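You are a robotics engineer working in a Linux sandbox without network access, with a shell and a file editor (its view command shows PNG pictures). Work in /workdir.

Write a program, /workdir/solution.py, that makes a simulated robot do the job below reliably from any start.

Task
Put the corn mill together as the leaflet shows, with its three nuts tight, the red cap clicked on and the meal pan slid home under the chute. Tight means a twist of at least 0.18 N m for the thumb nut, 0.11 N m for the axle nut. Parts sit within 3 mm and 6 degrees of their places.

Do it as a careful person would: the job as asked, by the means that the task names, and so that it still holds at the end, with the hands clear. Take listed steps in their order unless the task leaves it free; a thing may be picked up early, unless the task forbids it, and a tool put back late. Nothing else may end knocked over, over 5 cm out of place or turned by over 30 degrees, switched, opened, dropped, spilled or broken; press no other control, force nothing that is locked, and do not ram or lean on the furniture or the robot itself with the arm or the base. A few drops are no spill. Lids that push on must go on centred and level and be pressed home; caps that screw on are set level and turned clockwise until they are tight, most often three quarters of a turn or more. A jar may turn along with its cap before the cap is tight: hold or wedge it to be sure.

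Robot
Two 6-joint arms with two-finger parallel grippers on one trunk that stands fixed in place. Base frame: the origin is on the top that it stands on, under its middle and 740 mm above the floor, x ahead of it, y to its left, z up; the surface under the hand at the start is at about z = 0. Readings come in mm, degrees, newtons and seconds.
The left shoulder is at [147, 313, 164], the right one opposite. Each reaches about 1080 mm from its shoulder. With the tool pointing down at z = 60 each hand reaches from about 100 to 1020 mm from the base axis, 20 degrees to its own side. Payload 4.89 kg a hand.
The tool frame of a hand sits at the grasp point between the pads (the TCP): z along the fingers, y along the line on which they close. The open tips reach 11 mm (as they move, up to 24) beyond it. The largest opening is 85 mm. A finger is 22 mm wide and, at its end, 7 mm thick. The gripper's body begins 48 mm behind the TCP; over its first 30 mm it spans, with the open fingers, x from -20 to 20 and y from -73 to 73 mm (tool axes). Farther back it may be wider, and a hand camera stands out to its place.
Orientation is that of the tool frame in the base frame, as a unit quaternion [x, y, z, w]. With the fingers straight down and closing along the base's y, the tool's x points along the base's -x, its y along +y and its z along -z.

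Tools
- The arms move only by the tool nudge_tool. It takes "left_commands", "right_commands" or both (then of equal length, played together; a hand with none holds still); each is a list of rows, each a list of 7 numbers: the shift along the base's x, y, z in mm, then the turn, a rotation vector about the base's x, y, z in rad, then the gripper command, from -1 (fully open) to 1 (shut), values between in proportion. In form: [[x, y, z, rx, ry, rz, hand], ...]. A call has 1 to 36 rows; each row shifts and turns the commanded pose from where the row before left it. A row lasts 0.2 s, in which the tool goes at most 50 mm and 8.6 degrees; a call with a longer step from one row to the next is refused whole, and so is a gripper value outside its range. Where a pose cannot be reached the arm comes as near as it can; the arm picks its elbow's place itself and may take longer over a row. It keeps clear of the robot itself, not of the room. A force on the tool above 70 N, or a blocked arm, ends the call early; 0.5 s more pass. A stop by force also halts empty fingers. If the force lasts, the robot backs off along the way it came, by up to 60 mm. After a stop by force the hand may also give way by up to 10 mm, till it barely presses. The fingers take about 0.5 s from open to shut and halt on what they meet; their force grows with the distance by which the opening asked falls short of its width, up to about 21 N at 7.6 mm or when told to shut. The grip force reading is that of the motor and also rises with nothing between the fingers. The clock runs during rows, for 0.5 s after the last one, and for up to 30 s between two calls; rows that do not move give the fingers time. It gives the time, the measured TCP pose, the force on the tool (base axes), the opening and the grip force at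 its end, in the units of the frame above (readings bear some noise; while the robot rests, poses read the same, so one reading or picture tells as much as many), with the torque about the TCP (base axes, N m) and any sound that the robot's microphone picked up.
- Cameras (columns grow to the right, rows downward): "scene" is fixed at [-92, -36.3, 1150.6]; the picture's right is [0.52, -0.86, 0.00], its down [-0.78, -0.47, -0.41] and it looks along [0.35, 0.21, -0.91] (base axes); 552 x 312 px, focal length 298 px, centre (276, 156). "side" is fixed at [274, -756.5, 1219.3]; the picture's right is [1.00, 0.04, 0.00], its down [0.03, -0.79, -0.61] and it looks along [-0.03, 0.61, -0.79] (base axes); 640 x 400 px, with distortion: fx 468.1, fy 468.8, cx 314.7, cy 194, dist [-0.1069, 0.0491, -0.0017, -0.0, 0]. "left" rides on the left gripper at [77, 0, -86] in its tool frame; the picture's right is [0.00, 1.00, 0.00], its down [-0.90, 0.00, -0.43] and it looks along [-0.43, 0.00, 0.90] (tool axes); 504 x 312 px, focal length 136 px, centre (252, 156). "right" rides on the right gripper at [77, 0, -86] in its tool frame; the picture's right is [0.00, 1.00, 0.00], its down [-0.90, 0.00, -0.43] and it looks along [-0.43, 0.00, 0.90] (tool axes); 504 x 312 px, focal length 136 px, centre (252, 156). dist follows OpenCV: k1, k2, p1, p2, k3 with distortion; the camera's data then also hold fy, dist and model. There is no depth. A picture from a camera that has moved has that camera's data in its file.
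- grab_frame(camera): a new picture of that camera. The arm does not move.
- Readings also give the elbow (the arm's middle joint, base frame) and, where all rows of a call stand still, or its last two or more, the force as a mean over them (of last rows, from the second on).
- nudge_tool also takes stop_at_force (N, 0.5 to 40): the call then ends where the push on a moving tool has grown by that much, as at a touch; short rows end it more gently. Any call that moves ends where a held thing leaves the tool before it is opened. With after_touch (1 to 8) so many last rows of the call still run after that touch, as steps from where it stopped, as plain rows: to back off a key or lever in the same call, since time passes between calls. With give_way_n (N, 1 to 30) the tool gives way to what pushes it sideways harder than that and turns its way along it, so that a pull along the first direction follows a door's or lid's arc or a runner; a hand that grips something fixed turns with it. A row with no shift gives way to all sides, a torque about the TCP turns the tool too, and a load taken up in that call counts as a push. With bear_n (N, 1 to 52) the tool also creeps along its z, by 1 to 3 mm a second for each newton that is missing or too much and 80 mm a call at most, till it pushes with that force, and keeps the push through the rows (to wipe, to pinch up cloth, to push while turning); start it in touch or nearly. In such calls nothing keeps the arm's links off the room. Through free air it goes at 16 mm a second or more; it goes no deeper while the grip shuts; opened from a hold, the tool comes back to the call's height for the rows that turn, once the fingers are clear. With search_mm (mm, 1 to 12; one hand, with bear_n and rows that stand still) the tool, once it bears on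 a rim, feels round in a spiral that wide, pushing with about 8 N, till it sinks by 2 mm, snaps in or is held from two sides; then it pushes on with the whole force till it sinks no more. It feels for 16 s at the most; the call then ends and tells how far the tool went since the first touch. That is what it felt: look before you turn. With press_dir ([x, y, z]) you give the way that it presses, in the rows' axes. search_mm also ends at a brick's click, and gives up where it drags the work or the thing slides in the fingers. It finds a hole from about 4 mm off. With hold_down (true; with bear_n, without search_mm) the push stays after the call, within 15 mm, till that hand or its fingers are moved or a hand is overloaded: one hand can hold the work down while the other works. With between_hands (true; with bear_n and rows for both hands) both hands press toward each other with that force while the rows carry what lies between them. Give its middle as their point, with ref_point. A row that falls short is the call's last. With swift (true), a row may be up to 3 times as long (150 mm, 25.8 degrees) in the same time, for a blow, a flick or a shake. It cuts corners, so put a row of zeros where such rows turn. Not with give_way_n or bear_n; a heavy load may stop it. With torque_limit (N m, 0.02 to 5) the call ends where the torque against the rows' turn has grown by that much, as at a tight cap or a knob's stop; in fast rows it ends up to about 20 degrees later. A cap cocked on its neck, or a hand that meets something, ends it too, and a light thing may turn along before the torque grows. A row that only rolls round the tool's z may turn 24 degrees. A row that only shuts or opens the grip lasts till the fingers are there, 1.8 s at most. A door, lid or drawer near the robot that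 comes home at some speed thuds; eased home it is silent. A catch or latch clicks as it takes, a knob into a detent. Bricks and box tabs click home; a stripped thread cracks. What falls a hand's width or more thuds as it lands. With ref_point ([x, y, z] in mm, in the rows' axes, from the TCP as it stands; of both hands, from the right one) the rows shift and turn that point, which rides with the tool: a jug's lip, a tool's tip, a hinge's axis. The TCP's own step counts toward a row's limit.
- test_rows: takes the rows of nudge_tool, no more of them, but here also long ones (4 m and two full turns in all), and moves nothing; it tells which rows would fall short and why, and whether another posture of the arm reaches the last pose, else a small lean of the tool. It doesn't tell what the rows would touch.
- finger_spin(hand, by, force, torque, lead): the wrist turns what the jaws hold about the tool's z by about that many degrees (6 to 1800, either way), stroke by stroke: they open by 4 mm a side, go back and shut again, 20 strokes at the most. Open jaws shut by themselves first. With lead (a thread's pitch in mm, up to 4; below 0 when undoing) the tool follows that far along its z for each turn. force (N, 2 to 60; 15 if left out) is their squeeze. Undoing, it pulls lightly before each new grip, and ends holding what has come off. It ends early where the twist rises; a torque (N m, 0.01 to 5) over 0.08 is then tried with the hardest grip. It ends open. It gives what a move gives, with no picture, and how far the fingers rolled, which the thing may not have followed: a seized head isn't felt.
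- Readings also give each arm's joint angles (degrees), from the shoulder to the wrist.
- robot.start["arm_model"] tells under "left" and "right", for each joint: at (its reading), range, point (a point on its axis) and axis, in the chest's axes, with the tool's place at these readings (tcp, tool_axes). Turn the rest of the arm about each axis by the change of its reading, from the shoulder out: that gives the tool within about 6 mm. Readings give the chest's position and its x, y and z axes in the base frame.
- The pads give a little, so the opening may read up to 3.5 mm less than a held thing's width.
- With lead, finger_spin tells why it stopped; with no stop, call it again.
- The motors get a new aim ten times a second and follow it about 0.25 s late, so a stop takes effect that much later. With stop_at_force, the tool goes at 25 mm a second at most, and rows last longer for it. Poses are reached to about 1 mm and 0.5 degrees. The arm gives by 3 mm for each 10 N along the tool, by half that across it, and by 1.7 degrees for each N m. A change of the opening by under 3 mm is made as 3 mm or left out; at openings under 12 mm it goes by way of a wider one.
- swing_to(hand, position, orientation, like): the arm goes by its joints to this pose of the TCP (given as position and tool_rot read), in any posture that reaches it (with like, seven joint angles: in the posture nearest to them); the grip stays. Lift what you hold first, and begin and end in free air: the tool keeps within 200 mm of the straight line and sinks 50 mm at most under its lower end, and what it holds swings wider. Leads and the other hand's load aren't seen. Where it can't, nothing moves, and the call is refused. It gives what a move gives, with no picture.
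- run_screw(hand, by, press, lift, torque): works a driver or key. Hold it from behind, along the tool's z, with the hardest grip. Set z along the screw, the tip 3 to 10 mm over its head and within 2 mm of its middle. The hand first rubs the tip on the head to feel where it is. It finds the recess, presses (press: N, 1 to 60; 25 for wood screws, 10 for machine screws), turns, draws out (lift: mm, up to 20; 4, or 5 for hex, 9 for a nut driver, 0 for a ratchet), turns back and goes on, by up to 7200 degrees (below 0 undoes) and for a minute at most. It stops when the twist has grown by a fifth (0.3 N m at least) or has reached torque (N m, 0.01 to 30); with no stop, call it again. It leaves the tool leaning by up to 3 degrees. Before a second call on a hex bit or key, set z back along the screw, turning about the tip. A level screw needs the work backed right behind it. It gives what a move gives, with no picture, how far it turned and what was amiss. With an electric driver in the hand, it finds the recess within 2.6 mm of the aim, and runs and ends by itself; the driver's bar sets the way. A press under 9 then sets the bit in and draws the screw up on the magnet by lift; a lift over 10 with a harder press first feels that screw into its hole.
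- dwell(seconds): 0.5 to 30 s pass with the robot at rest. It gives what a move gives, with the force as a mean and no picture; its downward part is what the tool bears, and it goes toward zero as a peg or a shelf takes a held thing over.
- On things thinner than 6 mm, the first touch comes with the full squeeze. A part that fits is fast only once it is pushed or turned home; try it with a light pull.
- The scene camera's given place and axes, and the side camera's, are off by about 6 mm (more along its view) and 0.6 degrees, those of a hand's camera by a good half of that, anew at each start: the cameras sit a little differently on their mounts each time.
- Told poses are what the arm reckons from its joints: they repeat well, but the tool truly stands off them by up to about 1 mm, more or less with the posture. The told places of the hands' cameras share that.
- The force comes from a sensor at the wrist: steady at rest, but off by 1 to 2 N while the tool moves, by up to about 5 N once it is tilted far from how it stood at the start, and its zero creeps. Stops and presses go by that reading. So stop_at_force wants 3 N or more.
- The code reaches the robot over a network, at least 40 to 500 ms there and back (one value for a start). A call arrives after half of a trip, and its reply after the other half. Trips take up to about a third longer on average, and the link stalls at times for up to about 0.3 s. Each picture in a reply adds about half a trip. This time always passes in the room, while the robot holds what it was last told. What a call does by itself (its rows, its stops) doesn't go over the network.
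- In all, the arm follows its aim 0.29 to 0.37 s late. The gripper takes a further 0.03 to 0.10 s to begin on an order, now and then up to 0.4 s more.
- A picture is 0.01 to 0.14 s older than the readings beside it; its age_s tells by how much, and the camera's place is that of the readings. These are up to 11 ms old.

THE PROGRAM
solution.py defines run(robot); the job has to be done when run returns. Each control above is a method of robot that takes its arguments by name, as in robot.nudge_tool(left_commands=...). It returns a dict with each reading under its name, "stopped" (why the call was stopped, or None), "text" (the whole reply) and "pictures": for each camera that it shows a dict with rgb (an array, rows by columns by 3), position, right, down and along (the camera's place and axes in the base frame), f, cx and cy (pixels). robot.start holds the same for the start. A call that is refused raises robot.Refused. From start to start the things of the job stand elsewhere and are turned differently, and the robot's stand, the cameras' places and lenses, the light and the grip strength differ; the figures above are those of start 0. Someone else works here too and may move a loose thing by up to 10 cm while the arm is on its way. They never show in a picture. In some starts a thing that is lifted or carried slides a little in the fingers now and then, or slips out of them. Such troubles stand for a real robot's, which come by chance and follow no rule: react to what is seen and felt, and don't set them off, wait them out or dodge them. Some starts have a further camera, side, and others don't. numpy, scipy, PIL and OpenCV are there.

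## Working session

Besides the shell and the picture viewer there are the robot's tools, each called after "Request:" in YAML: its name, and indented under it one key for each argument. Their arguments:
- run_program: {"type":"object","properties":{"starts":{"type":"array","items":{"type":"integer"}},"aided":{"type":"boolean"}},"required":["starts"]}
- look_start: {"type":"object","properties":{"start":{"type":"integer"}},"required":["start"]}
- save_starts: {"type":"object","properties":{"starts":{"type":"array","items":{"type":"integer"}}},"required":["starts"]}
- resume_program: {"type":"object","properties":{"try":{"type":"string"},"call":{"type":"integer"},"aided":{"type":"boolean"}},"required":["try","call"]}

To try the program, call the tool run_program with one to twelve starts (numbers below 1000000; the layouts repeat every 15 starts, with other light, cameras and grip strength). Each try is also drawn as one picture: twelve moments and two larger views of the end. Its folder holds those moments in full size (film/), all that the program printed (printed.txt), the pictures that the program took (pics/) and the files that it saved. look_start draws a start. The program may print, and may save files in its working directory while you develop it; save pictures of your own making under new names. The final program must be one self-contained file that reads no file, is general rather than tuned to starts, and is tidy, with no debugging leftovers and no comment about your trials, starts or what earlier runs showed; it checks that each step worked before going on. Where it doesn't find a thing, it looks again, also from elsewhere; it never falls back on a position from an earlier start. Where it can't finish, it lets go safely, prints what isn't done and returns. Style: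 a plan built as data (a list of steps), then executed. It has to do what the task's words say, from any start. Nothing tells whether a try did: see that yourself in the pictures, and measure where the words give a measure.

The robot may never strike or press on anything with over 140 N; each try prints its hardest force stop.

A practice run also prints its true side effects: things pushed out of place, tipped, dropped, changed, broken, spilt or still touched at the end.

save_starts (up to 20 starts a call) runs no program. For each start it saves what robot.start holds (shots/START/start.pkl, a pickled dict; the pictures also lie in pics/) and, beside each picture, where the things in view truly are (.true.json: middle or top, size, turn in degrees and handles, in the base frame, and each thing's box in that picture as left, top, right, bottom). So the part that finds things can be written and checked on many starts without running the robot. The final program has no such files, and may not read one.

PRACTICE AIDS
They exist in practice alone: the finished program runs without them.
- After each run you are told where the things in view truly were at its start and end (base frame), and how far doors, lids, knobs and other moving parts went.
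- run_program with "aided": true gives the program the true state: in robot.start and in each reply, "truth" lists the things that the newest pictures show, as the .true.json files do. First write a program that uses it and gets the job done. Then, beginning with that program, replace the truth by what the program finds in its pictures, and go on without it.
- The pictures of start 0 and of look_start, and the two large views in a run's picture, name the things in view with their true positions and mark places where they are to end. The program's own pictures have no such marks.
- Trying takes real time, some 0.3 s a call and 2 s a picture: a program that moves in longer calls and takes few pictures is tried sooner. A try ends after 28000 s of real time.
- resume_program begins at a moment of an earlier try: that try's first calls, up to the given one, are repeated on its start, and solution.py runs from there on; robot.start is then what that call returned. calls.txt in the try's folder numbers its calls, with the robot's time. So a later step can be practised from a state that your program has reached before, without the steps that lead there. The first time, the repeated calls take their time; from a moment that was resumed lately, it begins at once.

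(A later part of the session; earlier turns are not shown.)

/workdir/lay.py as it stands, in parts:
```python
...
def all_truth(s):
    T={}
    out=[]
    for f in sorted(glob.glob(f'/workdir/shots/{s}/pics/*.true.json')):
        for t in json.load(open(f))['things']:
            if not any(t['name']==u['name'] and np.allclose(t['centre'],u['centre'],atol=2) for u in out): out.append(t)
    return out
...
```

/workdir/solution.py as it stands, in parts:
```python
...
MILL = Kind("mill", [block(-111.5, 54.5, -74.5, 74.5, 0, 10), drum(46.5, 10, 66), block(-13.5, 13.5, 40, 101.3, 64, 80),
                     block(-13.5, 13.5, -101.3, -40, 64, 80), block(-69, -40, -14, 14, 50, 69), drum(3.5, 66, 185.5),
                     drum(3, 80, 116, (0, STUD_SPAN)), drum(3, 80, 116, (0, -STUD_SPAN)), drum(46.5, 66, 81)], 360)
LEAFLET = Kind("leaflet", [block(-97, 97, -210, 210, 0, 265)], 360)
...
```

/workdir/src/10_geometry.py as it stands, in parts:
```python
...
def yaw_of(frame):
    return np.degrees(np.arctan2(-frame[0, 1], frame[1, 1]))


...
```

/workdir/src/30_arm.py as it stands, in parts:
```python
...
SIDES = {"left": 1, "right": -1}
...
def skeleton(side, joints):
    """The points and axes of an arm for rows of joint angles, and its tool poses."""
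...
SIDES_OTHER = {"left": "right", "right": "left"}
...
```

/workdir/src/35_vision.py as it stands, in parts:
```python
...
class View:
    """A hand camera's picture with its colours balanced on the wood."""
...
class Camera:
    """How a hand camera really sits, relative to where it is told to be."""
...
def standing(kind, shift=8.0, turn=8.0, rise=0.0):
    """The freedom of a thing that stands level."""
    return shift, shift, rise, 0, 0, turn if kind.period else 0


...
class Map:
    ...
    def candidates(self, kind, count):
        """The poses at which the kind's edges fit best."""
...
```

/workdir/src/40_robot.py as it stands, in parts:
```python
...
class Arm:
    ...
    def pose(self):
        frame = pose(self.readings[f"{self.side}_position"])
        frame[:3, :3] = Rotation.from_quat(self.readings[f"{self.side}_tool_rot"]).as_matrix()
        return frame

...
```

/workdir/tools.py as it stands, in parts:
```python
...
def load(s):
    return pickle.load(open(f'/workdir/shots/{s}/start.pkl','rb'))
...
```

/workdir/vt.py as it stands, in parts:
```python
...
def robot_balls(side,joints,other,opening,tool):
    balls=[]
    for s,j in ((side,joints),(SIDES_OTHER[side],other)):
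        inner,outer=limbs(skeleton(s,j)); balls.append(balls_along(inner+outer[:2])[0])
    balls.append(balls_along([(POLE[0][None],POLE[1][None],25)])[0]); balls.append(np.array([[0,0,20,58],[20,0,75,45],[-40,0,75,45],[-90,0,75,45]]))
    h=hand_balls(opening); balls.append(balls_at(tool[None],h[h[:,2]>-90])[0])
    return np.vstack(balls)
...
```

```bash
cd /workdir; cat src/35_vision.py; cat vt.py; cat tools.py
```

```text
# ---------------------------------------------------------------- pictures

class View:
    """A hand camera's picture with its colours balanced on the wood."""

    def __init__(self, picture, camera, robot_balls):
        self.camera, self.told = camera, pose(picture["position"])
        self.told[:3, :3] = Rotation.from_matrix(np.array([picture[axis] for axis in ("right", "down", "along")]).T).as_matrix()
        self.lens = np.array([[picture["f"], 0, picture["cx"] - 0.5], [0, picture["f"], picture["cy"] - 0.5], [0, 0, 1]])
        rgb = np.asarray(picture["rgb"], np.float32)
        red, green, blue = np.moveaxis(rgb, -1, 0)
        wood = (red > 1.03 * green) & (red < 1.4 * green) & (green > 1.12 * blue) & (green < 2 * blue) & (green > 60)
        level = np.median(rgb[wood], 0) if wood.sum() > 500 else np.array([185, 155, 110])
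        self.image = cv2.GaussianBlur((rgb / level).astype(np.float32), (0, 0), 0.5)
        height, width = red.shape
        columns, rows = np.meshgrid(np.arange(1.5, width, 4), np.arange(1.5, height, 4))
        rays = unit(np.stack([columns, rows, 1 + 0 * rows], -1) @ inverse(self.lens).T @ self.frame[:3, :3].T)
        centres = robot_balls[:, :3] - self.eye
        covered = (rays @ centres.T > np.sqrt(np.maximum((centres ** 2).sum(1) - robot_balls[:, 3] ** 2, 0))).any(-1)
        self.steepness = cv2.resize(np.maximum(-rays[..., 2], 0).astype(np.float32), (width, height))
        self.clear = cv2.resize((~covered).astype(np.uint8), (width, height), interpolation=cv2.INTER_NEAREST)
        self.clear[[0, 1, -2, -1]] = self.clear[:, [0, 1, -2, -1]] = 0

    @property
    def frame(self):
        return self.told @ self.camera.correction

    @property
    def eye(self):
        return self.frame[:3, 3]

    def project(self, points):
        rays = carry(inverse(self.frame), points) @ self.lens.T
        return rays[..., :2] / np.maximum(rays[..., 2:], 1.0)

    def shows(self, points):
        pixels = np.clip(self.project(points) + 0.5, 0, np.array(self.clear.shape[::-1]) - 1).astype(int)
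        return self.clear[pixels[..., 1], pixels[..., 0]] > 0

    def colours(self, pixels):
        return cv2.remap(self.image, pixels.astype(np.float32), None, cv2.INTER_CUBIC, borderMode=cv2.BORDER_REPLICATE)


@dataclass
class Camera:
    """How a hand camera really sits, relative to where it is told to be."""
    correction: np.ndarray = field(default_factory=pose)


def hidden(points, eye, things):
    """Which points lie behind one of the things."""
    behind = np.zeros(len(points), bool)
    for thing in things:
        if off_segment(thing.pose[:3, 3], points.mean(0), eye) < thing.kind.extent + np.ptp(points, axis=0).max():
            steps = points[:, None] + unit(eye - points)[:, None] * np.geomspace(4, 200, 28)[:, None]
            behind |= (depth_off(thing.kind.solids, carry(inverse(thing.pose), steps)) < -0.7).any(1)
    return behind


# ---------------------------------------------------------------- fitting a shape to its edges

class EdgeSight:
    """The edge points of a thing that one view shows, and where it shows them."""

    def __init__(self, view, thing, others=()):
        edges, points = thing.kind.edges, carry(thing.pose, thing.kind.edges[:, :3])
        facing = (unit(view.eye - points) * (edges[:, 3:5] @ thing.pose[:3, :2].T)).sum(1)
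        showing = view.shows(points) & ((edges[:, 6] == ALL_ROUND) | (edges[:, 6] * (facing - 0.05) > 0))
        if showing.any():
            showing[showing] = ~hidden(points[showing], view.eye, [thing, *others])
        self.view, self.edges, self.share = view, edges[showing], showing.mean()

    def measure(self, frame, reach):
        """The points, how far (px) the picture's edge lies outside each, its contrast, and px per mm of a point's shift."""
        view, points = self.view, carry(frame, self.edges[:, :3])
        normals = self.edges[:, 3:5] @ frame[:3, :2].T
        pixels = view.project(points)
        slopes = (view.project(points[:, None] + 0.01 * np.eye(3)) - pixels[:, None]) / 0.01
        along = unit(np.einsum("nk,nkj->nj", np.cross(frame[:3, 2], normals), slopes))
        across = along[:, ::-1] * [1, -1]
        across *= np.sign(np.einsum("nk,nkj,nj->n", normals, slopes, across))[:, None]
        offsets = np.arange(-reach - 1, reach + 1.01, 0.25)
        profile = np.einsum("nsc,nc->ns", view.colours(pixels[:, None] + offsets[:, None] * across[:, None]),
                            TINTS[self.edges[:, 5].astype(int)])
        drop, offsets = profile[:, :-6] - profile[:, 6:], offsets[3:-3]
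        peaked = (drop[:, 1:-1] >= drop[:, :-2]) & (drop[:, 1:-1] > drop[:, 2:])
        best = 1 + np.argmax(peaked * drop[:, 1:-1] * np.exp(-0.5 * (offsets[1:-1] / reach) ** 2), 1)
        before, peak, after = (drop[np.arange(len(best)), best + k] for k in (-1, 0, 1))
        offset = offsets[best] + np.clip(0.125 * (after - before) / np.maximum(2 * peak - before - after, 1e-6), -0.25, 0.25)
        contrast = np.clip((peak - 0.06) / 0.3, 0, 1) * peaked[np.arange(len(best)), best - 1]
        return points, offset, contrast, np.einsum("nkj,nj->nk", slopes, across)


def sensitivity(frame, points, gains):
    """Pixels per mm and per degree, for shifts and turns of points about a frame's own axes."""
    gains = gains @ frame[:3, :3]
    return np.hstack([gains, np.radians(np.cross(carry(inverse(frame), points), gains))])


def fit(thing, views, freedom, others=(), reach=3.0, pivot=None, camera=None):
    """The thing moved onto its edges in the views, with how well it then matches.

    freedom gives the likely shifts and turns along the axes of the pivot frame (its own by default).
    With a camera, that camera's correction is fitted along with it.
    """
    pivot = thing.pose if pivot is None else pivot
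    spread = np.array([*freedom, *(CAMERA_FREEDOM if camera else ())], float) + 1e-3
    change, placed = np.zeros(len(spread)), thing
    if camera:
        change[6:] = [*camera.correction[:3, 3], *np.degrees(turn_between(pose(), camera.correction))]
    for turn, width in enumerate((reach, reach, (reach + 1.25) / 2, 1.5, 1.25, 1.25)):
        if turn in (0, 3):
            sights = [sight for sight in (EdgeSight(view, placed, others) for view in views) if len(sight.edges)]
            if not sights:
                return replace(thing, match=0.0)
        normal, pull, agreement = np.diag(spread ** -2), -change / spread ** 2, []
        for sight in sights:
            points, offset, contrast, gains = sight.measure(placed.pose, round(width * 4) / 4)
            rows = sensitivity(pivot, points, gains)
            if camera:
                rows = np.hstack([rows, -sensitivity(sight.view.frame, points, gains)])
            weight = contrast / (1 + (offset / (0.35 * width)) ** 2) ** 2 * EDGE_TRUST / max(len(points), 30)
            normal, pull = normal + rows.T @ (rows * weight[:, None]), pull + rows.T @ (weight * offset)
            agreement.append(contrast * np.exp(-(offset / 0.7) ** 2))
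        change += np.linalg.solve(normal, pull)
        placed = replace(thing, pose=pivot @ small_pose(change) @ inverse(pivot) @ thing.pose)
        if camera:
            camera.correction = small_pose(change[6:])
    agreement = np.concatenate(agreement)
    return replace(placed, match=agreement.sum() / max(len(agreement), len(thing.kind.edges) / 4))


EDGE_TRUST = 200.0
CAMERA_FREEDOM = (3, 3, 5, 0.35, 0.35, 0.35)


def standing(kind, shift=8.0, turn=8.0, rise=0.0):
    """The freedom of a thing that stands level."""
    return shift, shift, rise, 0, 0, turn if kind.period else 0


# ---------------------------------------------------------------- finding things on the table

TABLE = np.array([[-60.0, -720], [700, 720]])


class Map:
    """The views laid over one another on level planes, on a grid of the table."""

    def __init__(self, views, cell, blockers=()):
        self.views, self.cell, self.layers = views, cell, {}
        self.size = tuple(np.ceil((TABLE[1] - TABLE[0]) / cell).astype(int))
        self.weights = []
        for view in views:
            clear = view.clear.copy()
            for thing in blockers:
                for corners in outlines(thing):
                    cv2.fillConvexPoly(clear, cv2.convexHull(np.clip(view.project(corners), -3e3, 3e3).astype(np.int32)), 0)
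            self.weights.append(clear * view.steepness ** 4 * np.float32(300 / max(view.eye[2], 200)) ** 2)

    def layer(self, z, tint):
        """How much of the tint the views agree on at that height."""
        if (z, tint) not in self.layers:
            total = np.zeros((*self.size[::-1], 2), np.float32)
            grid = np.array([[self.cell, 0, TABLE[0, 0]], [0, self.cell, TABLE[0, 1]], [0, 0, z], [0, 0, 1]])
            for view, weight in zip(self.views, self.weights):
                to_pixels = view.lens @ inverse(view.frame)[:3] @ grid
                amount = np.clip(view.image @ TINTS[tint] - min(TINTS[tint].sum(), 0), 0, 2 if tint == LIGHT else 1)
                total += cv2.warpPerspective(np.dstack([amount * weight, weight]).astype(np.float32), to_pixels, self.size,
                                             flags=cv2.INTER_LINEAR | cv2.WARP_INVERSE_MAP)
            self.layers[z, tint] = np.where(total[..., 1] > 0.03, total[..., 0] / (total[..., 1] + 1e-6), np.nan)
        return self.layers[z, tint]

    def candidates(self, kind, count):
        """The poses at which the kind's edges fit best."""
        edges = kind.edges[kind.edges[:, 6] != NEAR_SIDE]
        span = length(edges[:, :2]).max()
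        inset, half = np.clip(span / 25, 2.2, 6), int(span / self.cell) + 5
        best, best_yaw = np.full(self.size[::-1], -1.0), np.zeros(self.size[::-1])
        for yaw in np.arange(0, kind.period or 1, min(np.degrees(1.6 * inset / span), 15)):
            turned, score = pose(yaw=yaw)[:2, :2].T, 0
            for z, tint in np.unique(edges[:, [2, 5]], axis=0):
                group, kernel = edges[(edges[:, 2] == z) & (edges[:, 5] == tint)], np.zeros((2 * half + 1,) * 2, np.float32)
                for way in (1, -1):
                    cells = np.round((group[:, :2] - way * inset * group[:, 3:5]) @ turned / self.cell).astype(int) + half
                    np.add.at(kernel, (cells[:, 1], cells[:, 0]), way / len(edges))
                layer = np.nan_to_num(self.layer(z, int(tint)), nan=1.9 if tint == LIGHT else 0.0)
                score = score + cv2.filter2D(layer, -1, kernel)
            best_yaw[score > best] = yaw
            best = np.maximum(best, score)
        found = []
        for _ in range(count):
            row, column = np.unravel_index(best.argmax(), best.shape)
            found.append(Thing(kind, pose((*(TABLE[0] + self.cell * np.array([column, row])), 0), best_yaw[row, column]), best[row, column]))
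            cv2.circle(best, (int(column), int(row)), int(max(span, 20) / self.cell), -1, -1)
        return found


def outlines(thing):
    """For each of a thing's solids, points whose hull encloses it."""
    ring = np.stack([np.cos(np.arange(12) * np.pi / 6), np.sin(np.arange(12) * np.pi / 6)], -1)
    for x, y, half_x, half_y, r0, r1, z0, z1 in thing.kind.solids:
        rims = [np.c_[(x, y) + np.sign(ring.round(3)) * (half_x, half_y) + (r + 2) * ring, np.full(12, z)] for r, z in ((r0, z0), (r1, z1))]
        yield carry(thing.pose, np.vstack(rims))


def best_views(thing, views, count):
    """The views that show a thing largest and most from above."""
    middle = carry(thing.pose, (0, 0, thing.kind.height))
    worth = [view.shows(carry(thing.pose, thing.kind.edges[:, :3])).mean() * unit(view.eye - middle)[2] ** 2 / length(view.eye - middle)
             for view in views]
    return [views[k] for k in np.argsort(worth)[::-1][:count] if worth[k] > 0.3 * max(worth)]
"""offline vision harness"""
import glob,pickle,sys,time,json
exec(''.join(open(f).read() for f in sorted(glob.glob('/workdir/src/[1-3]*.py'))))
from tools import save,grid,up
np.set_printoptions(suppress=True,precision=2,linewidth=160)
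KINDS={k.name:k for k in PARTS+[LEAFLET]}
def robot_balls(side,joints,other,opening,tool):
    balls=[]
    for s,j in ((side,joints),(SIDES_OTHER[side],other)):
        inner,outer=limbs(skeleton(s,j)); balls.append(balls_along(inner+outer[:2])[0])
    balls.append(balls_along([(POLE[0][None],POLE[1][None],25)])[0]); balls.append(np.array([[0,0,20,58],[20,0,75,45],[-40,0,75,45],[-90,0,75,45]]))
    h=hand_balls(opening); balls.append(balls_at(tool[None],h[h[:,2]>-90])[0])
    return np.vstack(balls)
def load_view(f,side,cam):
    p,r=pickle.load(open(f,'rb'))
    j=joints_for(side,r['tool'])[0]
    v=View(p,cam,robot_balls(side,j,posture(SIDES_OTHER[side],45,400,380),r['width'],r['tool'])); v.truth=r['truth']; v.rgb=p['rgb']; v.tool=r['tool']; return v
def true_pose(t):
    P=pose((*t['centre'][:2],t['foot_top_z'][0]),t['yaw'])
    return {'meal pan':P@pose(yaw=90),'mill crank':P@pose((-16.5,0,0)),'leaflet':P@pose(yaw=90)@pose((-96.5,0,0))}.get(t['name'],P)
def draw(v,things,k=3,box=None,meas=False,gain=1.):
    if box is None: box=(0,504,0,312)
    u0,u1,v0,v1=box; pad=cv2.copyMakeBorder(v.rgb,100,100,100,100,0)
    im=np.ascontiguousarray(up(pad[v0+100:v1+100,u0+100:u1+100],k))
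    if gain!=1: im=(255*(im/255.)**(1/gain)).astype(np.uint8)
    for t in things:
        s=EdgeSight(v,t)
        if not len(s.edges): continue
        for q in (v.project(carry(t.pose,s.edges[:,:3]))+.5-[u0,v0])*k-.5: cv2.circle(im,tuple(np.round(q*16).astype(int).tolist()),10,(255,0,255),-1,cv2.LINE_AA,4)
    return im
def around(v,t,half,k,**kw):
    c=np.clip(v.project(carry(t.pose,(0,0,t.kind.height/2))),0,[503,311]).astype(int); return draw(v,[t],k,(c[0]-half,c[0]+half,c[1]-half,c[1]+half),**kw)
import pickle, json, numpy as np, cv2, glob, os
from PIL import Image
def load(s):
    return pickle.load(open(f'/workdir/shots/{s}/start.pkl','rb'))
def truth(s):
    return json.load(open(f'/workdir/shots/{s}/pics/000_scene.true.json'))['things']
def up(im,k,interp=cv2.INTER_CUBIC):
    return cv2.resize(im,None,fx=k,fy=k,interpolation=interp)
def save(name,im):
    Image.fromarray(np.ascontiguousarray(im)).save(f'/workdir/v/{name}.png')
def rd(p):
    return np.array(Image.open(p).convert('RGB'))
def grid(ims,cols):
    h=max(i.shape[0] for i in ims); w=max(i.shape[1] for i in ims)
    rows=(len(ims)+cols-1)//cols
    out=np.zeros((rows*h,cols*w,3),np.uint8)
    for k,i in enumerate(ims):
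        out[(k//cols)*h:(k//cols)*h+i.shape[0],(k%cols)*w:(k%cols)*w+i.shape[1]]=i
    return out
def camR(p): return np.array([p['right'],p['down'],p['along']],float)
def ray(p,u,v):
    return camR(p).T@np.array([(u-p['cx'])/p['f'],(v-p['cy'])/p.get('fy',p['f']),1.])
def onz(p,u,v,z=0):
    d=ray(p,u,v); o=np.array(p['position'],float); return o+d*(z-o[2])/d[2]
def proj(p,X):
    q=(np.asarray(X,float)-np.array(p['position']))@camR(p).T
    x=q[...,0]/q[...,2]; y=q[...,1]/q[...,2]
    if 'dist' in p:
        k1,k2,p1,p2,k3=p['dist']; r=x*x+y*y; g=1+k1*r+k2*r*r+k3*r**3
        x,y=x*g+2*p1*x*y+p2*(r+2*x*x), y*g+p1*(r+2*y*y)+2*p2*x*y
    return np.stack([p['cx']+p['f']*x,p['cy']+p.get('fy',p['f'])*y],-1)
def ortho(p,x0,x1,y0,y1,res=1.,z=0):
    X,Y=np.meshgrid(np.arange(x1,x0,-res),np.arange(y1,y0,-res),indexing='ij')
    uv=proj(p,np.stack([X,Y,np.full_like(X,z)],-1)).astype(np.float32)
    return cv2.remap(p['rgb'],uv[...,0],uv[...,1],cv2.INTER_CUBIC)
def pk(f): return pickle.load(open(f,'rb'))[0]
def crop(p,u0,u1,v0,v1,k,lines=(),flip=False,step=10,gain=1.):
    im=p['rgb'][v0:v1,u0:u1]
    if gain!=1: im=(255*(im/255.)**(1/gain)).astype(np.uint8)
    im=np.ascontiguousarray(up(im,k))
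    for L in lines:
        col=(255,0,255)
        if isinstance(L,tuple): L,col=L
        q=(proj(p,L)+OFF-[u0,v0])*k
        if len(q)==1: cv2.circle(im,tuple(np.round((q[0]-.5)*16).astype(int)),40,col,1,cv2.LINE_AA,4)
        else: cv2.polylines(im,[np.round((q-.5)*16).astype(np.int32)],False,col,1,cv2.LINE_AA,4)
    for u in range(-(-u0//step)*step,u1,step):
        x=int((u-u0)*k); cv2.line(im,(x,0),(x,6),(0,255,255),1); cv2.putText(im,str(u),(x+2,14),0,.35,(0,255,255),1)
    for v in range(-(-v0//step)*step,v1,step):
        y=int((v-v0)*k); cv2.line(im,(0,y),(6,y),(0,255,255),1); cv2.putText(im,str(v),(8,y+4),0,.35,(0,255,255),1)
    return im
OFF=0.
def tri(obs):
    A=np.zeros((3,3)); b=np.zeros(3)
    for p,u,v in obs:
        d=ray(p,u,v); d/=np.linalg.norm(d); M=np.eye(3)-np.outer(d,d); A+=M; b+=M@p['position']
    X=np.linalg.solve(A,b)
    return X,[np.round(proj(p,X)-[u,v],1) for p,u,v in obs]
def box(x0,x1,y0,y1,z0,z1):
    a=[[x0,y0],[x1,y0],[x1,y1],[x0,y1],[x0,y0]]
    return [np.array([[x,y,z] for x,y in a],float) for z in (z0,z1)]+[np.array([[x,y,z0],[x,y,z1]],float) for x,y in a[:4]]
def circ(c,r,z,n=48):
    a=np.linspace(0,2*np.pi,n+1); return np.c_[c[0]+r*np.cos(a),c[1]+r*np.sin(a),np.full(n+1,z)]
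def plane_view(p,o,e1,e2,r1,r2,res):
    A,B=np.meshgrid(np.arange(r1[0],r1[1],res),np.arange(r2[0],r2[1],res))
    uv=(proj(p,np.array(o)+A[...,None]*np.array(e1)+B[...,None]*np.array(e2))-.5).astype(np.float32)
    im=cv2.remap(p['rgb'],uv[...,0],uv[...,1],cv2.INTER_CUBIC)
    im=(255*(im/255.)**.55).astype(np.uint8)
    for a in range(-(-int(r1[0])//10)*10,int(r1[1]),10):
        x=int((a-r1[0])/res); cv2.line(im,(x,0),(x,im.shape[0]),(0,255,255) if a else (255,0,0),1) if a%20==0 else None; cv2.putText(im,str(a),(x+2,12),0,.35,(255,0,0),1) if a%20==0 else None
    for a in range(-(-int(r2[0])//10)*10,int(r2[1]),10):
        y=int((a-r2[0])/res); cv2.line(im,(0,y),(im.shape[1],y),(0,255,255) if a else (255,0,0),1) if a%20==0 else None; cv2.putText(im,str(a),(2,y-2),0,.35,(255,0,0),1) if a%20==0 else None
    return im
```

```bash
cd /workdir; cat dev/x_base.py dev/x1.py build.py lay.py t1.py; ls runs runs/016_start15 runs/016_start15/*/ | head -80
```

```text
import pickle, time
KINDS={k.name:k for k in (PAN,THRUST_RING,SLEEVE,CONE,WORM,BURR_RING,HOPPER,SPACER,THUMB_NUT,COLLAR,CRANK,AXLE_NUT,GRIP,CAP,LEAFLET)}
np.set_printoptions(suppress=True,precision=2,linewidth=160)
class X:
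    def __init__(s,robot,mill):
        s.r=robot; s.rd=dict(robot.start); s.a={h:Arm(robot,h,s.rd) for h in SIDES}; s.m=pose((*mill,0)); s.truth=robot.start.get('truth',[]); s.n=0
    def pic(s,h,name):
        r=s.r.grab_frame(camera=h); s.truth=r.get('truth',[])
        pickle.dump((r['pictures'][h],dict(truth=s.truth,tool=s.a[h].pose if h in s.a else None,width=s.a[h].width if h in s.a else None)),open(f'{name}.pkl','wb'))
    def tr(s,name):
        out=[t for t in s.truth if t['name']==name]
        for t in out: print('   truth',name,np.array(t['centre'])-s.m[:3,3],t['yaw'],t['tilt'],t['foot_top_z'])
        return out
    def travel(s,h,goal,z=260):
        a=s.a[h]; sp=Space(h,[Thing(MILL,s.m)],s.a[SIDES_OTHER[h]].joints)
        if a.pose[2,3]<z: a.move(raised(a.pose,z-a.pose[2,3]))
        g=raised(goal,max(0,z-goal[2,3]))
        path=sp.route(a.joints,joints_for(h,g)[0],a.opening)
        if path is None: raise Stuck(f'no route {h} {g[:3,3]} {joints_for(h,g)}')
        st=a.follow(path)
        if st: print('STOP',st)
        if length(a.pose[:3,3]-g[:3,3])>3: print('short',a.pose[:3,3]-g[:3,3])
    def park(s,h):
        s.travel(h,skeleton(h,posture(h,35,400,380))['tool'][0])
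    def show(s,h,tag,st=None):
        a=s.a[h]; print(f"[{s.rd['clock']:.0f}]",tag,a.pose[:3,3]-s.m[:3,3],'F',a.force,'T',s.rd[h+'_torque'],'w',a.width,s.rd[h+'_gripper_force'],'|',(st or '')[:60],s.rd.get('sound') or '')
    def pick(s,h,xy,yaw,w,low,extra=16):
        a=s.a[h]; g=pose((*xy,tip_reach(w)+low),yaw,180); a.opening=min(85,w+extra)
        s.travel(h,g); a.align(raised(g,max(40,0))); st=a.move(g,5,stop_at_force=5); s.show(h,'down',st)
        a.open_to(0); s.show(h,'shut'); off=a.pose[2,3]
        st=a.move(raised(g,30),10); a.stay(3); s.show(h,'lifted',st); return off
    def down(s,h,z,f=4,step=3):
        a=s.a[h]; st=a.move(raised(a.aim,z-a.aim[2,3]),step,stop_at_force=f); s.show(h,f'to {z:.1f}',st); return st
    def release(s,h,w):
        a=s.a[h]; a.open_to(w); s.show(h,'open'); 
    def find(s,h,name,xy,yaw,tag):
        s.travel(h,pose((*xy,200),yaw,180),200); s.pic(h,tag+'0')
        return min(s.tr(name),key=lambda t:length(np.array(t['centre'][:2])-xy))
    def live(s,name):
        s.truth=s.rd.get('truth',s.truth); return s.tr(name)
    def thread(s,h,name,tag,goal,top,end,off,f=4):
        a=s.a[h]; s.travel(h,raised(goal,top+off+20),200); a.align(raised(goal,top+off+4)); s.show(h,'over'); s.pic(h,tag+'2'); s.tr(name)
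        for i in range(3):
            st=s.down(h,end+off,f); s.live(name)
            if not st or a.pose[2,3]<end+off+6: break
            st=a.stay(3,bear_n=8,search_mm=3); s.show(h,'search',st); s.said(); s.live(name)
            if a.pose[2,3]<end+off+6: break
        return st
    def said(s):
        print('   >>',[l for l in s.rd['text'].split('\n') if not l.startswith(('left_','right_','chest','clock','truth','left joints','right joints'))],[k for k in s.rd if not k.startswith(('left','right','chest'))])
    def play(s,h,d=2.5):
        a=s.a[h]; p=a.pose
        for ax in (0,1):
            out=[]
            for k in (-1,-.66,-.33,0,.33,.66,1):
                v=np.zeros(3); v[ax]=k*d; a.follow([shifted(p,v)]*3); out.append(f'{a.pose[ax,3]-s.m[ax,3]:.1f}:{a.force[ax]:.1f}')
            print('   play','xy'[ax],out)
        a.move(p)
    def spin(s,h,name,**k):
        a=s.a[h]; r=a.call('finger_spin',hand=h,**k); a.aim=a.pose; a.opening=a.width; s.show(h,f'spin {k} yaw {yaw_of(a.pose):.0f}',r['stopped']); s.said(); s.live(name)
    def strokes(s,h,name,w,n,lim=.06,lead=1.0):
        a=s.a[h]
        def roll(deg,dz=0.):
            k=int(np.ceil(abs(deg)/23.5)); hand=1-2*a.opening/85
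            return [[0,0,dz/k,0,0,-np.radians(deg)/k,hand]]*k
        def grip(o):
            a.opening=o; return [[0,0,0,0,0,0,1-2*o/85]]
        for i in range(n):
            t=s.rd['text']; room=[l for l in t.split('\n') if l.startswith(h+' joints allow')]; j6=a.joints[5]
            back=150+j6*SIDES[h]*-1 if 0 else None
            fw,bw=s.rd[f"{h} joints allow a turn about the tool's z of"]
            rows=grip(w+8)+roll(bw+15)+grip(0)+roll(fw-bw-30,-lead*(fw-bw-30)/360)
            r=a.call('nudge_tool',**{h+'_commands':rows},torque_limit=lim); a.aim=a.pose
            s.show(h,f'stroke {fw} {bw} j6 {a.joints[5]}',r['stopped']); s.live(name)
            if r['stopped']: s.said(); return True
    def creep(s,h,name,n,deg=4):
        a=s.a[h]
        for i in range(n):
            r=a.call('nudge_tool',**{h+'_commands':[[0,0,0,0,0,-np.radians(deg),1]]}); a.aim=a.pose; s.show(h,f'creep yaw {yaw_of(a.pose):.1f}',r['stopped']); s.said() if 'sound' in r['text'] or 'crack' in r['text'] else None
        s.live(name)
def cam_pose(at,yaw,tilt):
    t=pose((0,0,0),yaw,180+tilt); return shifted(t,np.array(at)-carry(t,CAMERA_AT))
VIEWS=[(390,330,400,0,0),(230,110,400,0,0),(170,150,300,0,10),(400,130,300,0,0),(430,420,300,0,0),(250,350,300,0,20),(230,580,300,0,25)]
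def run(robot):
    x=X(robot,(300,0)); t0=time.time()
    x.a['right'].follow(Space('right',[],x.a['left'].joints).route(x.a['right'].joints,posture('right',45,400,380),85))
    for h in ('left','right'):
        a=x.a[h]; sg=SIDES[h]
        for i,(cx,cy,cz,yaw,tilt) in enumerate(VIEWS):
            sp=Space(h,[],x.a[SIDES_OTHER[h]].joints)
            path=sp.route(a.joints,joints_for(h,cam_pose((cx,cy*sg,cz),yaw,tilt))[0],85)
            if path is None: print('no route',h,i); continue
            st=a.follow(path); x.pic(h,f's_{h}{i}')
            if st or length(a.pose[:3,3]-path[-1][:3,3])>2: print(h,i,st,a.pose[:3,3]-path[-1][:3,3])
        if h=='left': a.follow(sp.route(a.joints,posture(h,45,400,380),85))
    print(time.time()-t0,t0%1000)
"""build.py [dev files...]: solution.py = src/*.py (+ dev files)"""
import glob,sys
s=''.join(open(f).read() for f in sorted(glob.glob('/workdir/src/*.py')))
for f in sys.argv[1:]: s+='\n\n'+open(f).read()
open('/workdir/solution.py','w').write(s); compile(s,'solution.py','exec'); print(len(s.splitlines()),'lines')
from tools import *
def all_truth(s):
    T={}
    out=[]
    for f in sorted(glob.glob(f'/workdir/shots/{s}/pics/*.true.json')):
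        for t in json.load(open(f))['things']:
            if not any(t['name']==u['name'] and np.allclose(t['centre'],u['centre'],atol=2) for u in out): out.append(t)
    return out
if __name__=='__main__':
    ims=[]
    for s in range(15):
        T=all_truth(s); k=.3; im=np.full((270,440,3),255,np.uint8)
        P=lambda x,y:(int(220-y*k),int(230-x*k))
        for y in (420,-420): cv2.circle(im,P(60,y),int(76*k),(0,0,0),1); cv2.circle(im,P(60,y),int(265*k),(200,200,200),1)
        cv2.circle(im,P(0,0),int(55*k),(0,0,0),1)
        for t in T:
            c=t['centre']; sz=t['size']
            b=cv2.boxPoints(((c[0],c[1]),(sz[0],sz[1]),t['yaw']))
            cv2.polylines(im,[np.array([P(*q) for q in b])],True,(200,0,0),1)
            cv2.putText(im,t['name'].split()[-1][:4] if 'nut' not in t['name'] and 'ring' not in t['name'] else t['name'][:4],P(c[0],c[1]),0,.35,(0,0,200),1)
        cv2.putText(im,f'{s} ({len(T)})',(5,15),0,.5,(0,0,0),1); cv2.rectangle(im,(0,0),(439,269),(0,0,0),1)
        ims.append(im)
    save('a',grid(ims,4))
from vt import *
for s in range(15,21):
    cams={h:Camera() for h in SIDES}; t0=time.time()
    V={h:[load_view(f'runs/016_start{s}/s_{h}{i}.pkl',h,cams[h]) for i in range(7)] for h in SIDES}
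    first=V['left'][:2]; m=Map(first,4.); t1=time.time()
    c=m.candidates(MILL,2); l=m.candidates(LEAFLET,2); t2=time.time()
    print(s,[(t.pose[:2,3],round(yaw_of(t.pose)),round(t.match,2)) for t in c+l],t1-t0,t2-t1)
    for h in SIDES:
        mill=fit(c[0],V[h][:3]+V[h][5:6],standing(MILL),reach=5,camera=cams[h]); mill=fit(mill,V[h][:3]+V[h][5:6],standing(MILL),reach=2,camera=cams[h])
        print('  ',h,mill.pose[:2,3],round(yaw_of(mill.pose),2),round(mill.match,2),cams[h].correction[:3,3],np.degrees(turn_between(pose(),cams[h].correction)),time.time()-t2)
    if s==15: save('a',grid([np.where(up(v.clear,2,0)[...,None]>0,1,.5)*draw(v,[mill,l[0]],2) for v in (V['left'][1],V['left'][2],V['left'][5],V['right'][2])],2))
runs:
002_start1
003_start0
004_start0
005_start14
006_start0
007_start0
008_start14
009_start0
010_start14
011_start14
012_start14
013_start14
014_start14
015_start14
016_start15
016_start16
016_start17
016_start18
016_start19
016_start20

runs/016_start15:
calls.txt
film
film.png
pics
printed.txt
s_left0.pkl
s_left1.pkl
s_left2.pkl
s_left3.pkl
s_left4.pkl
s_left5.pkl
s_left6.pkl
s_right0.pkl
s_right1.pkl
s_right2.pkl
s_right3.pkl
s_right4.pkl
s_right5.pkl
s_right6.pkl
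solution.py

runs/016_start15/film/:
00_0s.png
01_5s.png
02_5s.png
03_11s.png
04_18s.png
05_18s.png
06_24s.png
07_24s.png
08_31s.png
09_37s.png
10_37s.png
11_37s.png

runs/016_start15/pics/:
000_left.json
000_left.png
000_right.json
000_right.png
000_scene.json
000_scene.png
000_side.json
000_side.png
004_left.json
004_left.png
006_left.json
006_left.png
009_left.json
009_left.png
011_left.json
011_left.png
013_left.json
013_left.png
016_left.json
016_left.png
018_left.json
```

View /workdir/start0/pics/000_scene.png

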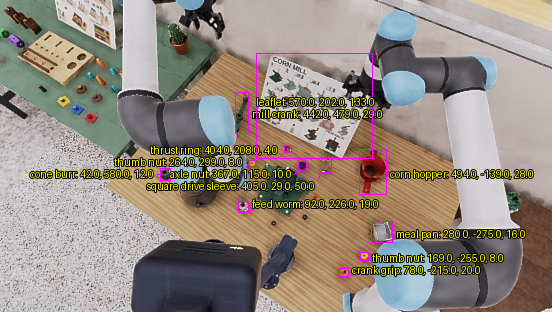

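```bash
cd /workdir; python lay.py; python - <<'E'
from lay import *
import collections
for s in range(15):
    T=all_truth(s); c=collections.Counter(t['name'] for t in T)
    names=['meal pan','thrust ring','square drive sleeve','cone burr','feed worm','burr ring','corn hopper','stud spacer','thumb nut','spacing collar','mill crank','axle nut','crank grip','grip cap','leaflet']
    print(s,[n for n in names if c[n]<(2 if n in('stud spacer','thumb nut') else 1)],[n for n in c if n not in names])
print(json.dumps(all_truth(0)[0]))
E
```

```text
0 ['stud spacer'] []
1 ['leaflet'] []
2 ['leaflet'] []
3 ['leaflet'] []
4 ['leaflet'] []
5 ['leaflet'] []
6 ['leaflet'] []
7 ['leaflet'] []
8 ['leaflet'] []
9 ['leaflet'] []
10 ['leaflet'] []
11 ['leaflet'] []
12 ['leaflet'] []
13 ['leaflet'] []
14 ['leaflet'] []
{"name": "thrust ring", "centre": [404.0, 208.0, 4.0], "size": [28.0, 27.0, 8.0], "yaw": 159.0, "tilt": 0, "foot_top_z": [0.0, 8.0], "box": [128, 86, 139, 96]}
```

View /workdir/v/a.png

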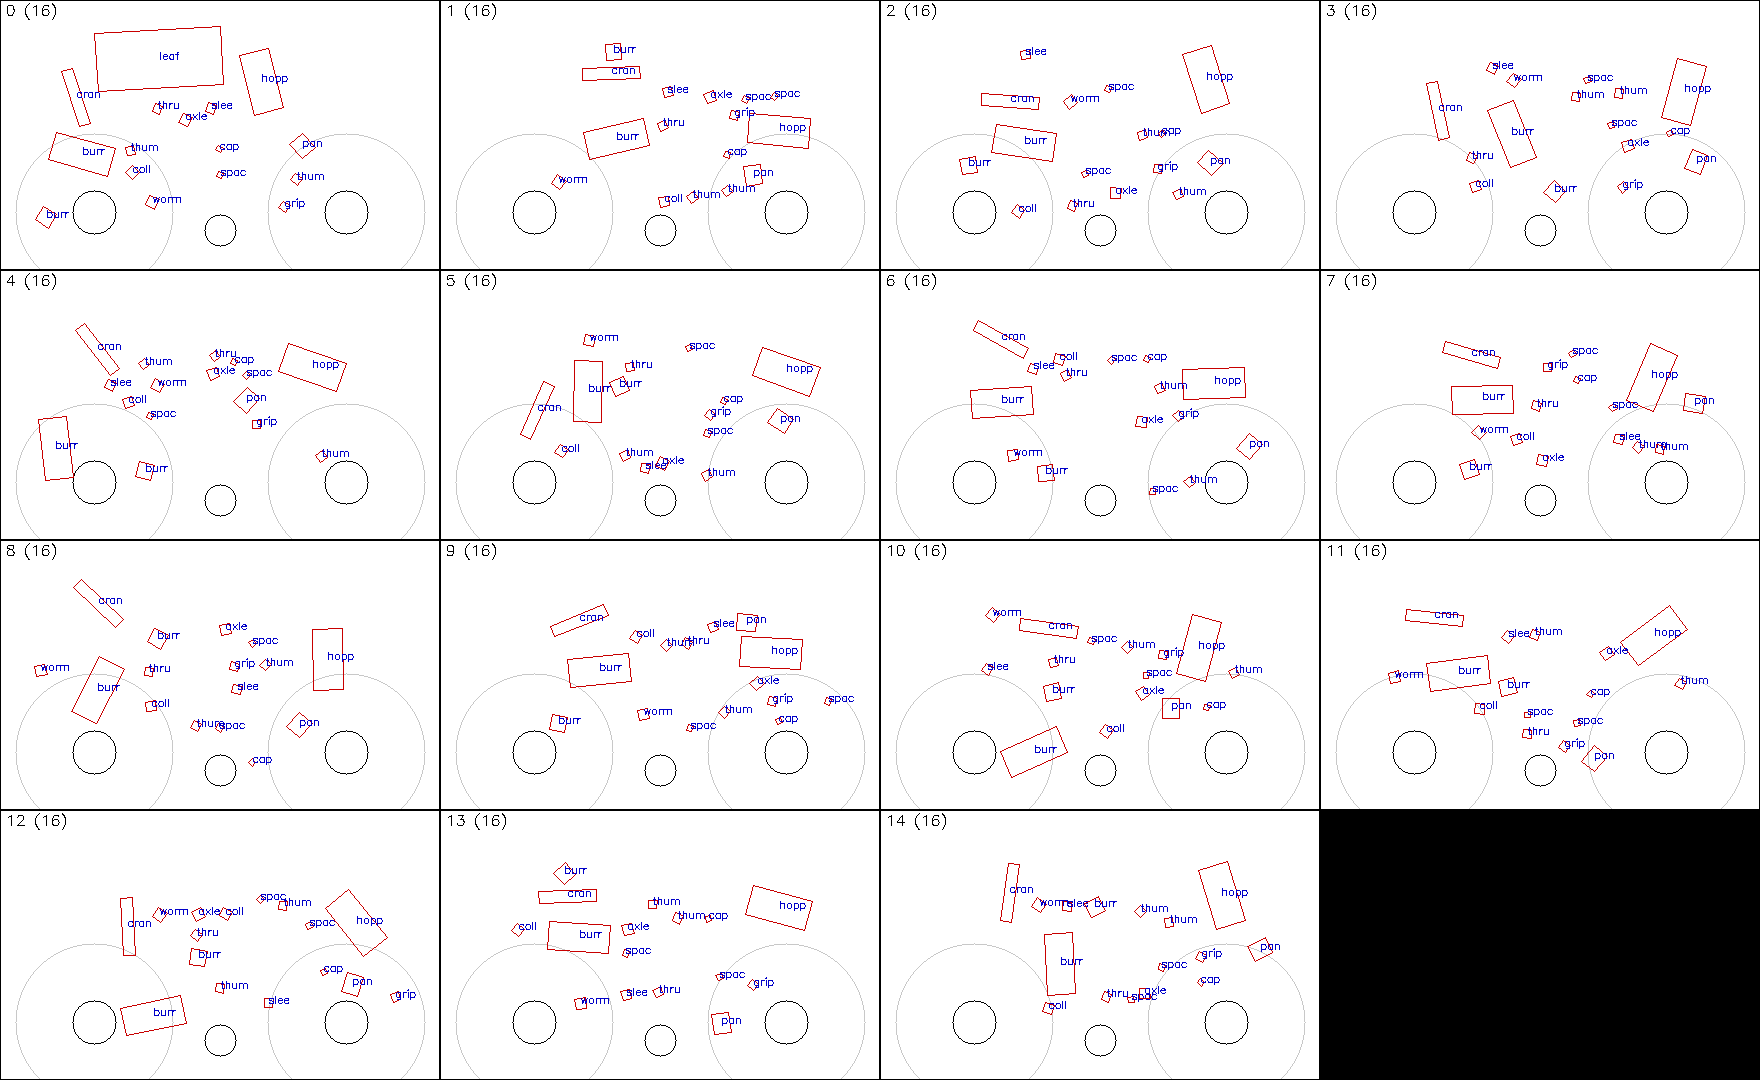

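```bash
cd /workdir; cat > t1.py <<'E'
from vt import *
from tools import load
out={}
for s in range(15):
    st=load(s); cams={h:Camera() for h in SIDES}; V=[]
    J={h:np.array(st[h+'_joint angles'])[[0,1,3,4,5,6]] for h in SIDES}
    for h in SIDES:
        tool=skeleton(h,J[h])['tool'][0]
        V.append(View(st['pictures'][h],cams[h],robot_balls(h,J[h],J[SIDES_OTHER[h]],85,tool)))
    m=Map(V,4.); c=m.candidates(MILL,2); l=m.candidates(LEAFLET,2)
    f=fit(c[0],V,standing(MILL),reach=4); g=fit(l[0],V,standing(LEAFLET),reach=4)
    print(s,np.array(st['left_position']),np.array(st['right_position']),list(st['pictures']),[(t.pose[:2,3].round().tolist(),round(yaw_of(t.pose)),round(float(t.match),2)) for t in [f,c[0],c[1],g,l[0],l[1]]])
    out[s]=(f.pose,g.pose)
pickle.dump(out,open('mills.pkl','wb'))
E
python t1.py
```

```text
0 [479.5 587.4 401.8] [474.7   1.2 413.7] ['scene', 'right', 'left', 'side'] [([260.0, 125.0], -2, 0.27), ([260.0, 124.0], 0, 0.36), ([492.0, -140.0], 33, 0.14), ([473.0, 196.0], 3, 0.69), ([472.0, 196.0], 3, 0.84), ([696.0, -16.0], 89, 0.7)]
1 [469.1  73.7 400.6] [ 496.7 -260.7  359.7] ['scene', 'right', 'left', 'side'] [([309.0, -118.0], -1, 0.31), ([308.0, -116.0], 0, 0.4), ([336.0, -392.0], 33, 0.12), ([538.0, -168.0], 3, 0.52), ([536.0, -172.0], 3, 0.67), ([396.0, 528.0], -91, 0.65)]
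2 [508.  238.3 346.7] [ 452.5 -144.4  409. ] ['scene', 'right', 'left', 'side'] [([316.0, -18.0], 0, 0.39), ([316.0, -16.0], 0, 0.36), ([300.0, 708.0], 180, 0.16), ([509.0, -16.0], 0, 0.74), ([508.0, -12.0], 0, 0.84), ([672.0, 196.0], -91, 0.51)]
3 [456.2 130.5 394.4] [ 605.2 -383.5  354.9] ['scene', 'right', 'left', 'side'] [([310.0, -122.0], -1, 0.62), ([312.0, -120.0], 0, 0.43), ([460.0, -480.0], 99, 0.13), ([542.0, -140.0], 0, 0.85), ([540.0, -140.0], 0, 0.85), ([396.0, 532.0], -91, 0.68)]
4 [465.3 530.9 391.7] [474.3  16.9 412.8] ['scene', 'right', 'left', 'side'] [([310.0, 80.0], 0, 0.41), ([312.0, 80.0], 0, 0.42), ([436.0, -292.0], 99, 0.12), ([528.0, 85.0], 0, 0.49), ([528.0, 84.0], 0, 0.76), ([188.0, 716.0], 0, 0.51)]
5 [532.5 410.  371.2] [474.2  -0.3 402.4] ['scene', 'right', 'left', 'side'] [([313.0, -16.0], 1, 0.35), ([312.0, -16.0], 0, 0.41), ([428.0, -388.0], -129, 0.14), ([546.0, -37.0], -1, 0.73), ([544.0, -40.0], -2, 0.8), ([472.0, 616.0], 92, 0.45)]
6 [517.8 215.  330.8] [ 580.4 -241.1  324.8] ['scene', 'right', 'left', 'side'] [([309.0, -18.0], -3, 0.6), ([308.0, -16.0], 0, 0.37), ([396.0, -372.0], 0, 0.15), ([535.0, -34.0], 1, 0.95), ([532.0, -36.0], 0, 0.86), ([644.0, -248.0], 89, 0.54)]
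7 [460.6 115.6 375.2] [ 500.7 -253.7  355.7] ['scene', 'right', 'left', 'side'] [([318.0, -117.0], 0, 0.41), ([320.0, -116.0], 0, 0.31), ([640.0, 652.0], 62, 0.13), ([545.0, -120.0], -1, 0.51), ([548.0, -120.0], 0, 0.67), ([404.0, 524.0], -91, 0.64)]
8 [571.5 554.3 364.1] [383.5  60.7 421.5] ['scene', 'right', 'left', 'side'] [([319.0, 82.0], 0, 0.42), ([320.0, 80.0], 0, 0.4), ([368.0, -336.0], -63, 0.13), ([536.0, 38.0], 1, 0.58), ([536.0, 32.0], 0, 0.76), ([88.0, 716.0], 0, 0.46)]
9 [461.6 111.2 405.5] [ 483.  -285.3  376.1] ['scene', 'right', 'left', 'side'] [([317.0, -78.0], 0, 0.34), ([316.0, -72.0], -1, 0.35), ([396.0, -368.0], -129, 0.11), ([544.0, -96.0], 1, 0.79), ([544.0, -96.0], 0, 0.82), ([420.0, -708.0], 89, 0.68)]
10 [510.4 337.3 363.7] [381.5 -72.3 422.2] ['scene', 'right', 'left', 'side'] [([307.0, -22.0], 0, 0.46), ([308.0, -24.0], 0, 0.4), ([396.0, -320.0], -12, 0.13), ([529.0, 30.0], 1, 0.49), ([528.0, 32.0], 0, 0.76), ([452.0, 640.0], -91, 0.5)]
11 [456.2 327.3 403.7] [468.7 -75.8 366.3] ['scene', 'right', 'left', 'side'] [([310.0, -15.0], 0, 0.3), ([312.0, -16.0], 0, 0.37), ([440.0, -356.0], 165, 0.11), ([513.0, -36.0], -2, 0.47), ([516.0, -32.0], -2, 0.65), ([408.0, 640.0], -91, 0.56)]
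12 [544.4 318.7 417.4] [ 653.7 -281.7  271.9] ['scene', 'right', 'left', 'side'] [([311.0, -118.0], 0, 0.68), ([312.0, -116.0], 0, 0.37), ([316.0, 632.0], 180, 0.13), ([527.0, -114.0], 1, 0.94), ([524.0, -108.0], 0, 0.82), ([260.0, 716.0], 0, 0.64)]
13 [485.3 342.2 429.5] [471.9 -50.8 393.7] ['scene', 'right', 'left', 'side'] [([308.0, -20.0], 0, 0.51), ([308.0, -20.0], 0, 0.4), ([432.0, -380.0], -1, 0.12), ([534.0, -7.0], -3, 0.93), ([532.0, -8.0], -4, 0.76), ([408.0, 652.0], -91, 0.62)]
14 [546.1 270.8 387.4] [ 519.5 -211.   411.6] ['scene', 'right', 'left', 'side'] [([308.0, -72.0], 0, 0.46), ([308.0, -72.0], 0, 0.37), ([476.0, -396.0], 33, 0.16), ([517.0, -76.0], 0, 0.51), ([516.0, -72.0], 0, 0.81), ([436.0, -704.0], 92, 0.55)]
```

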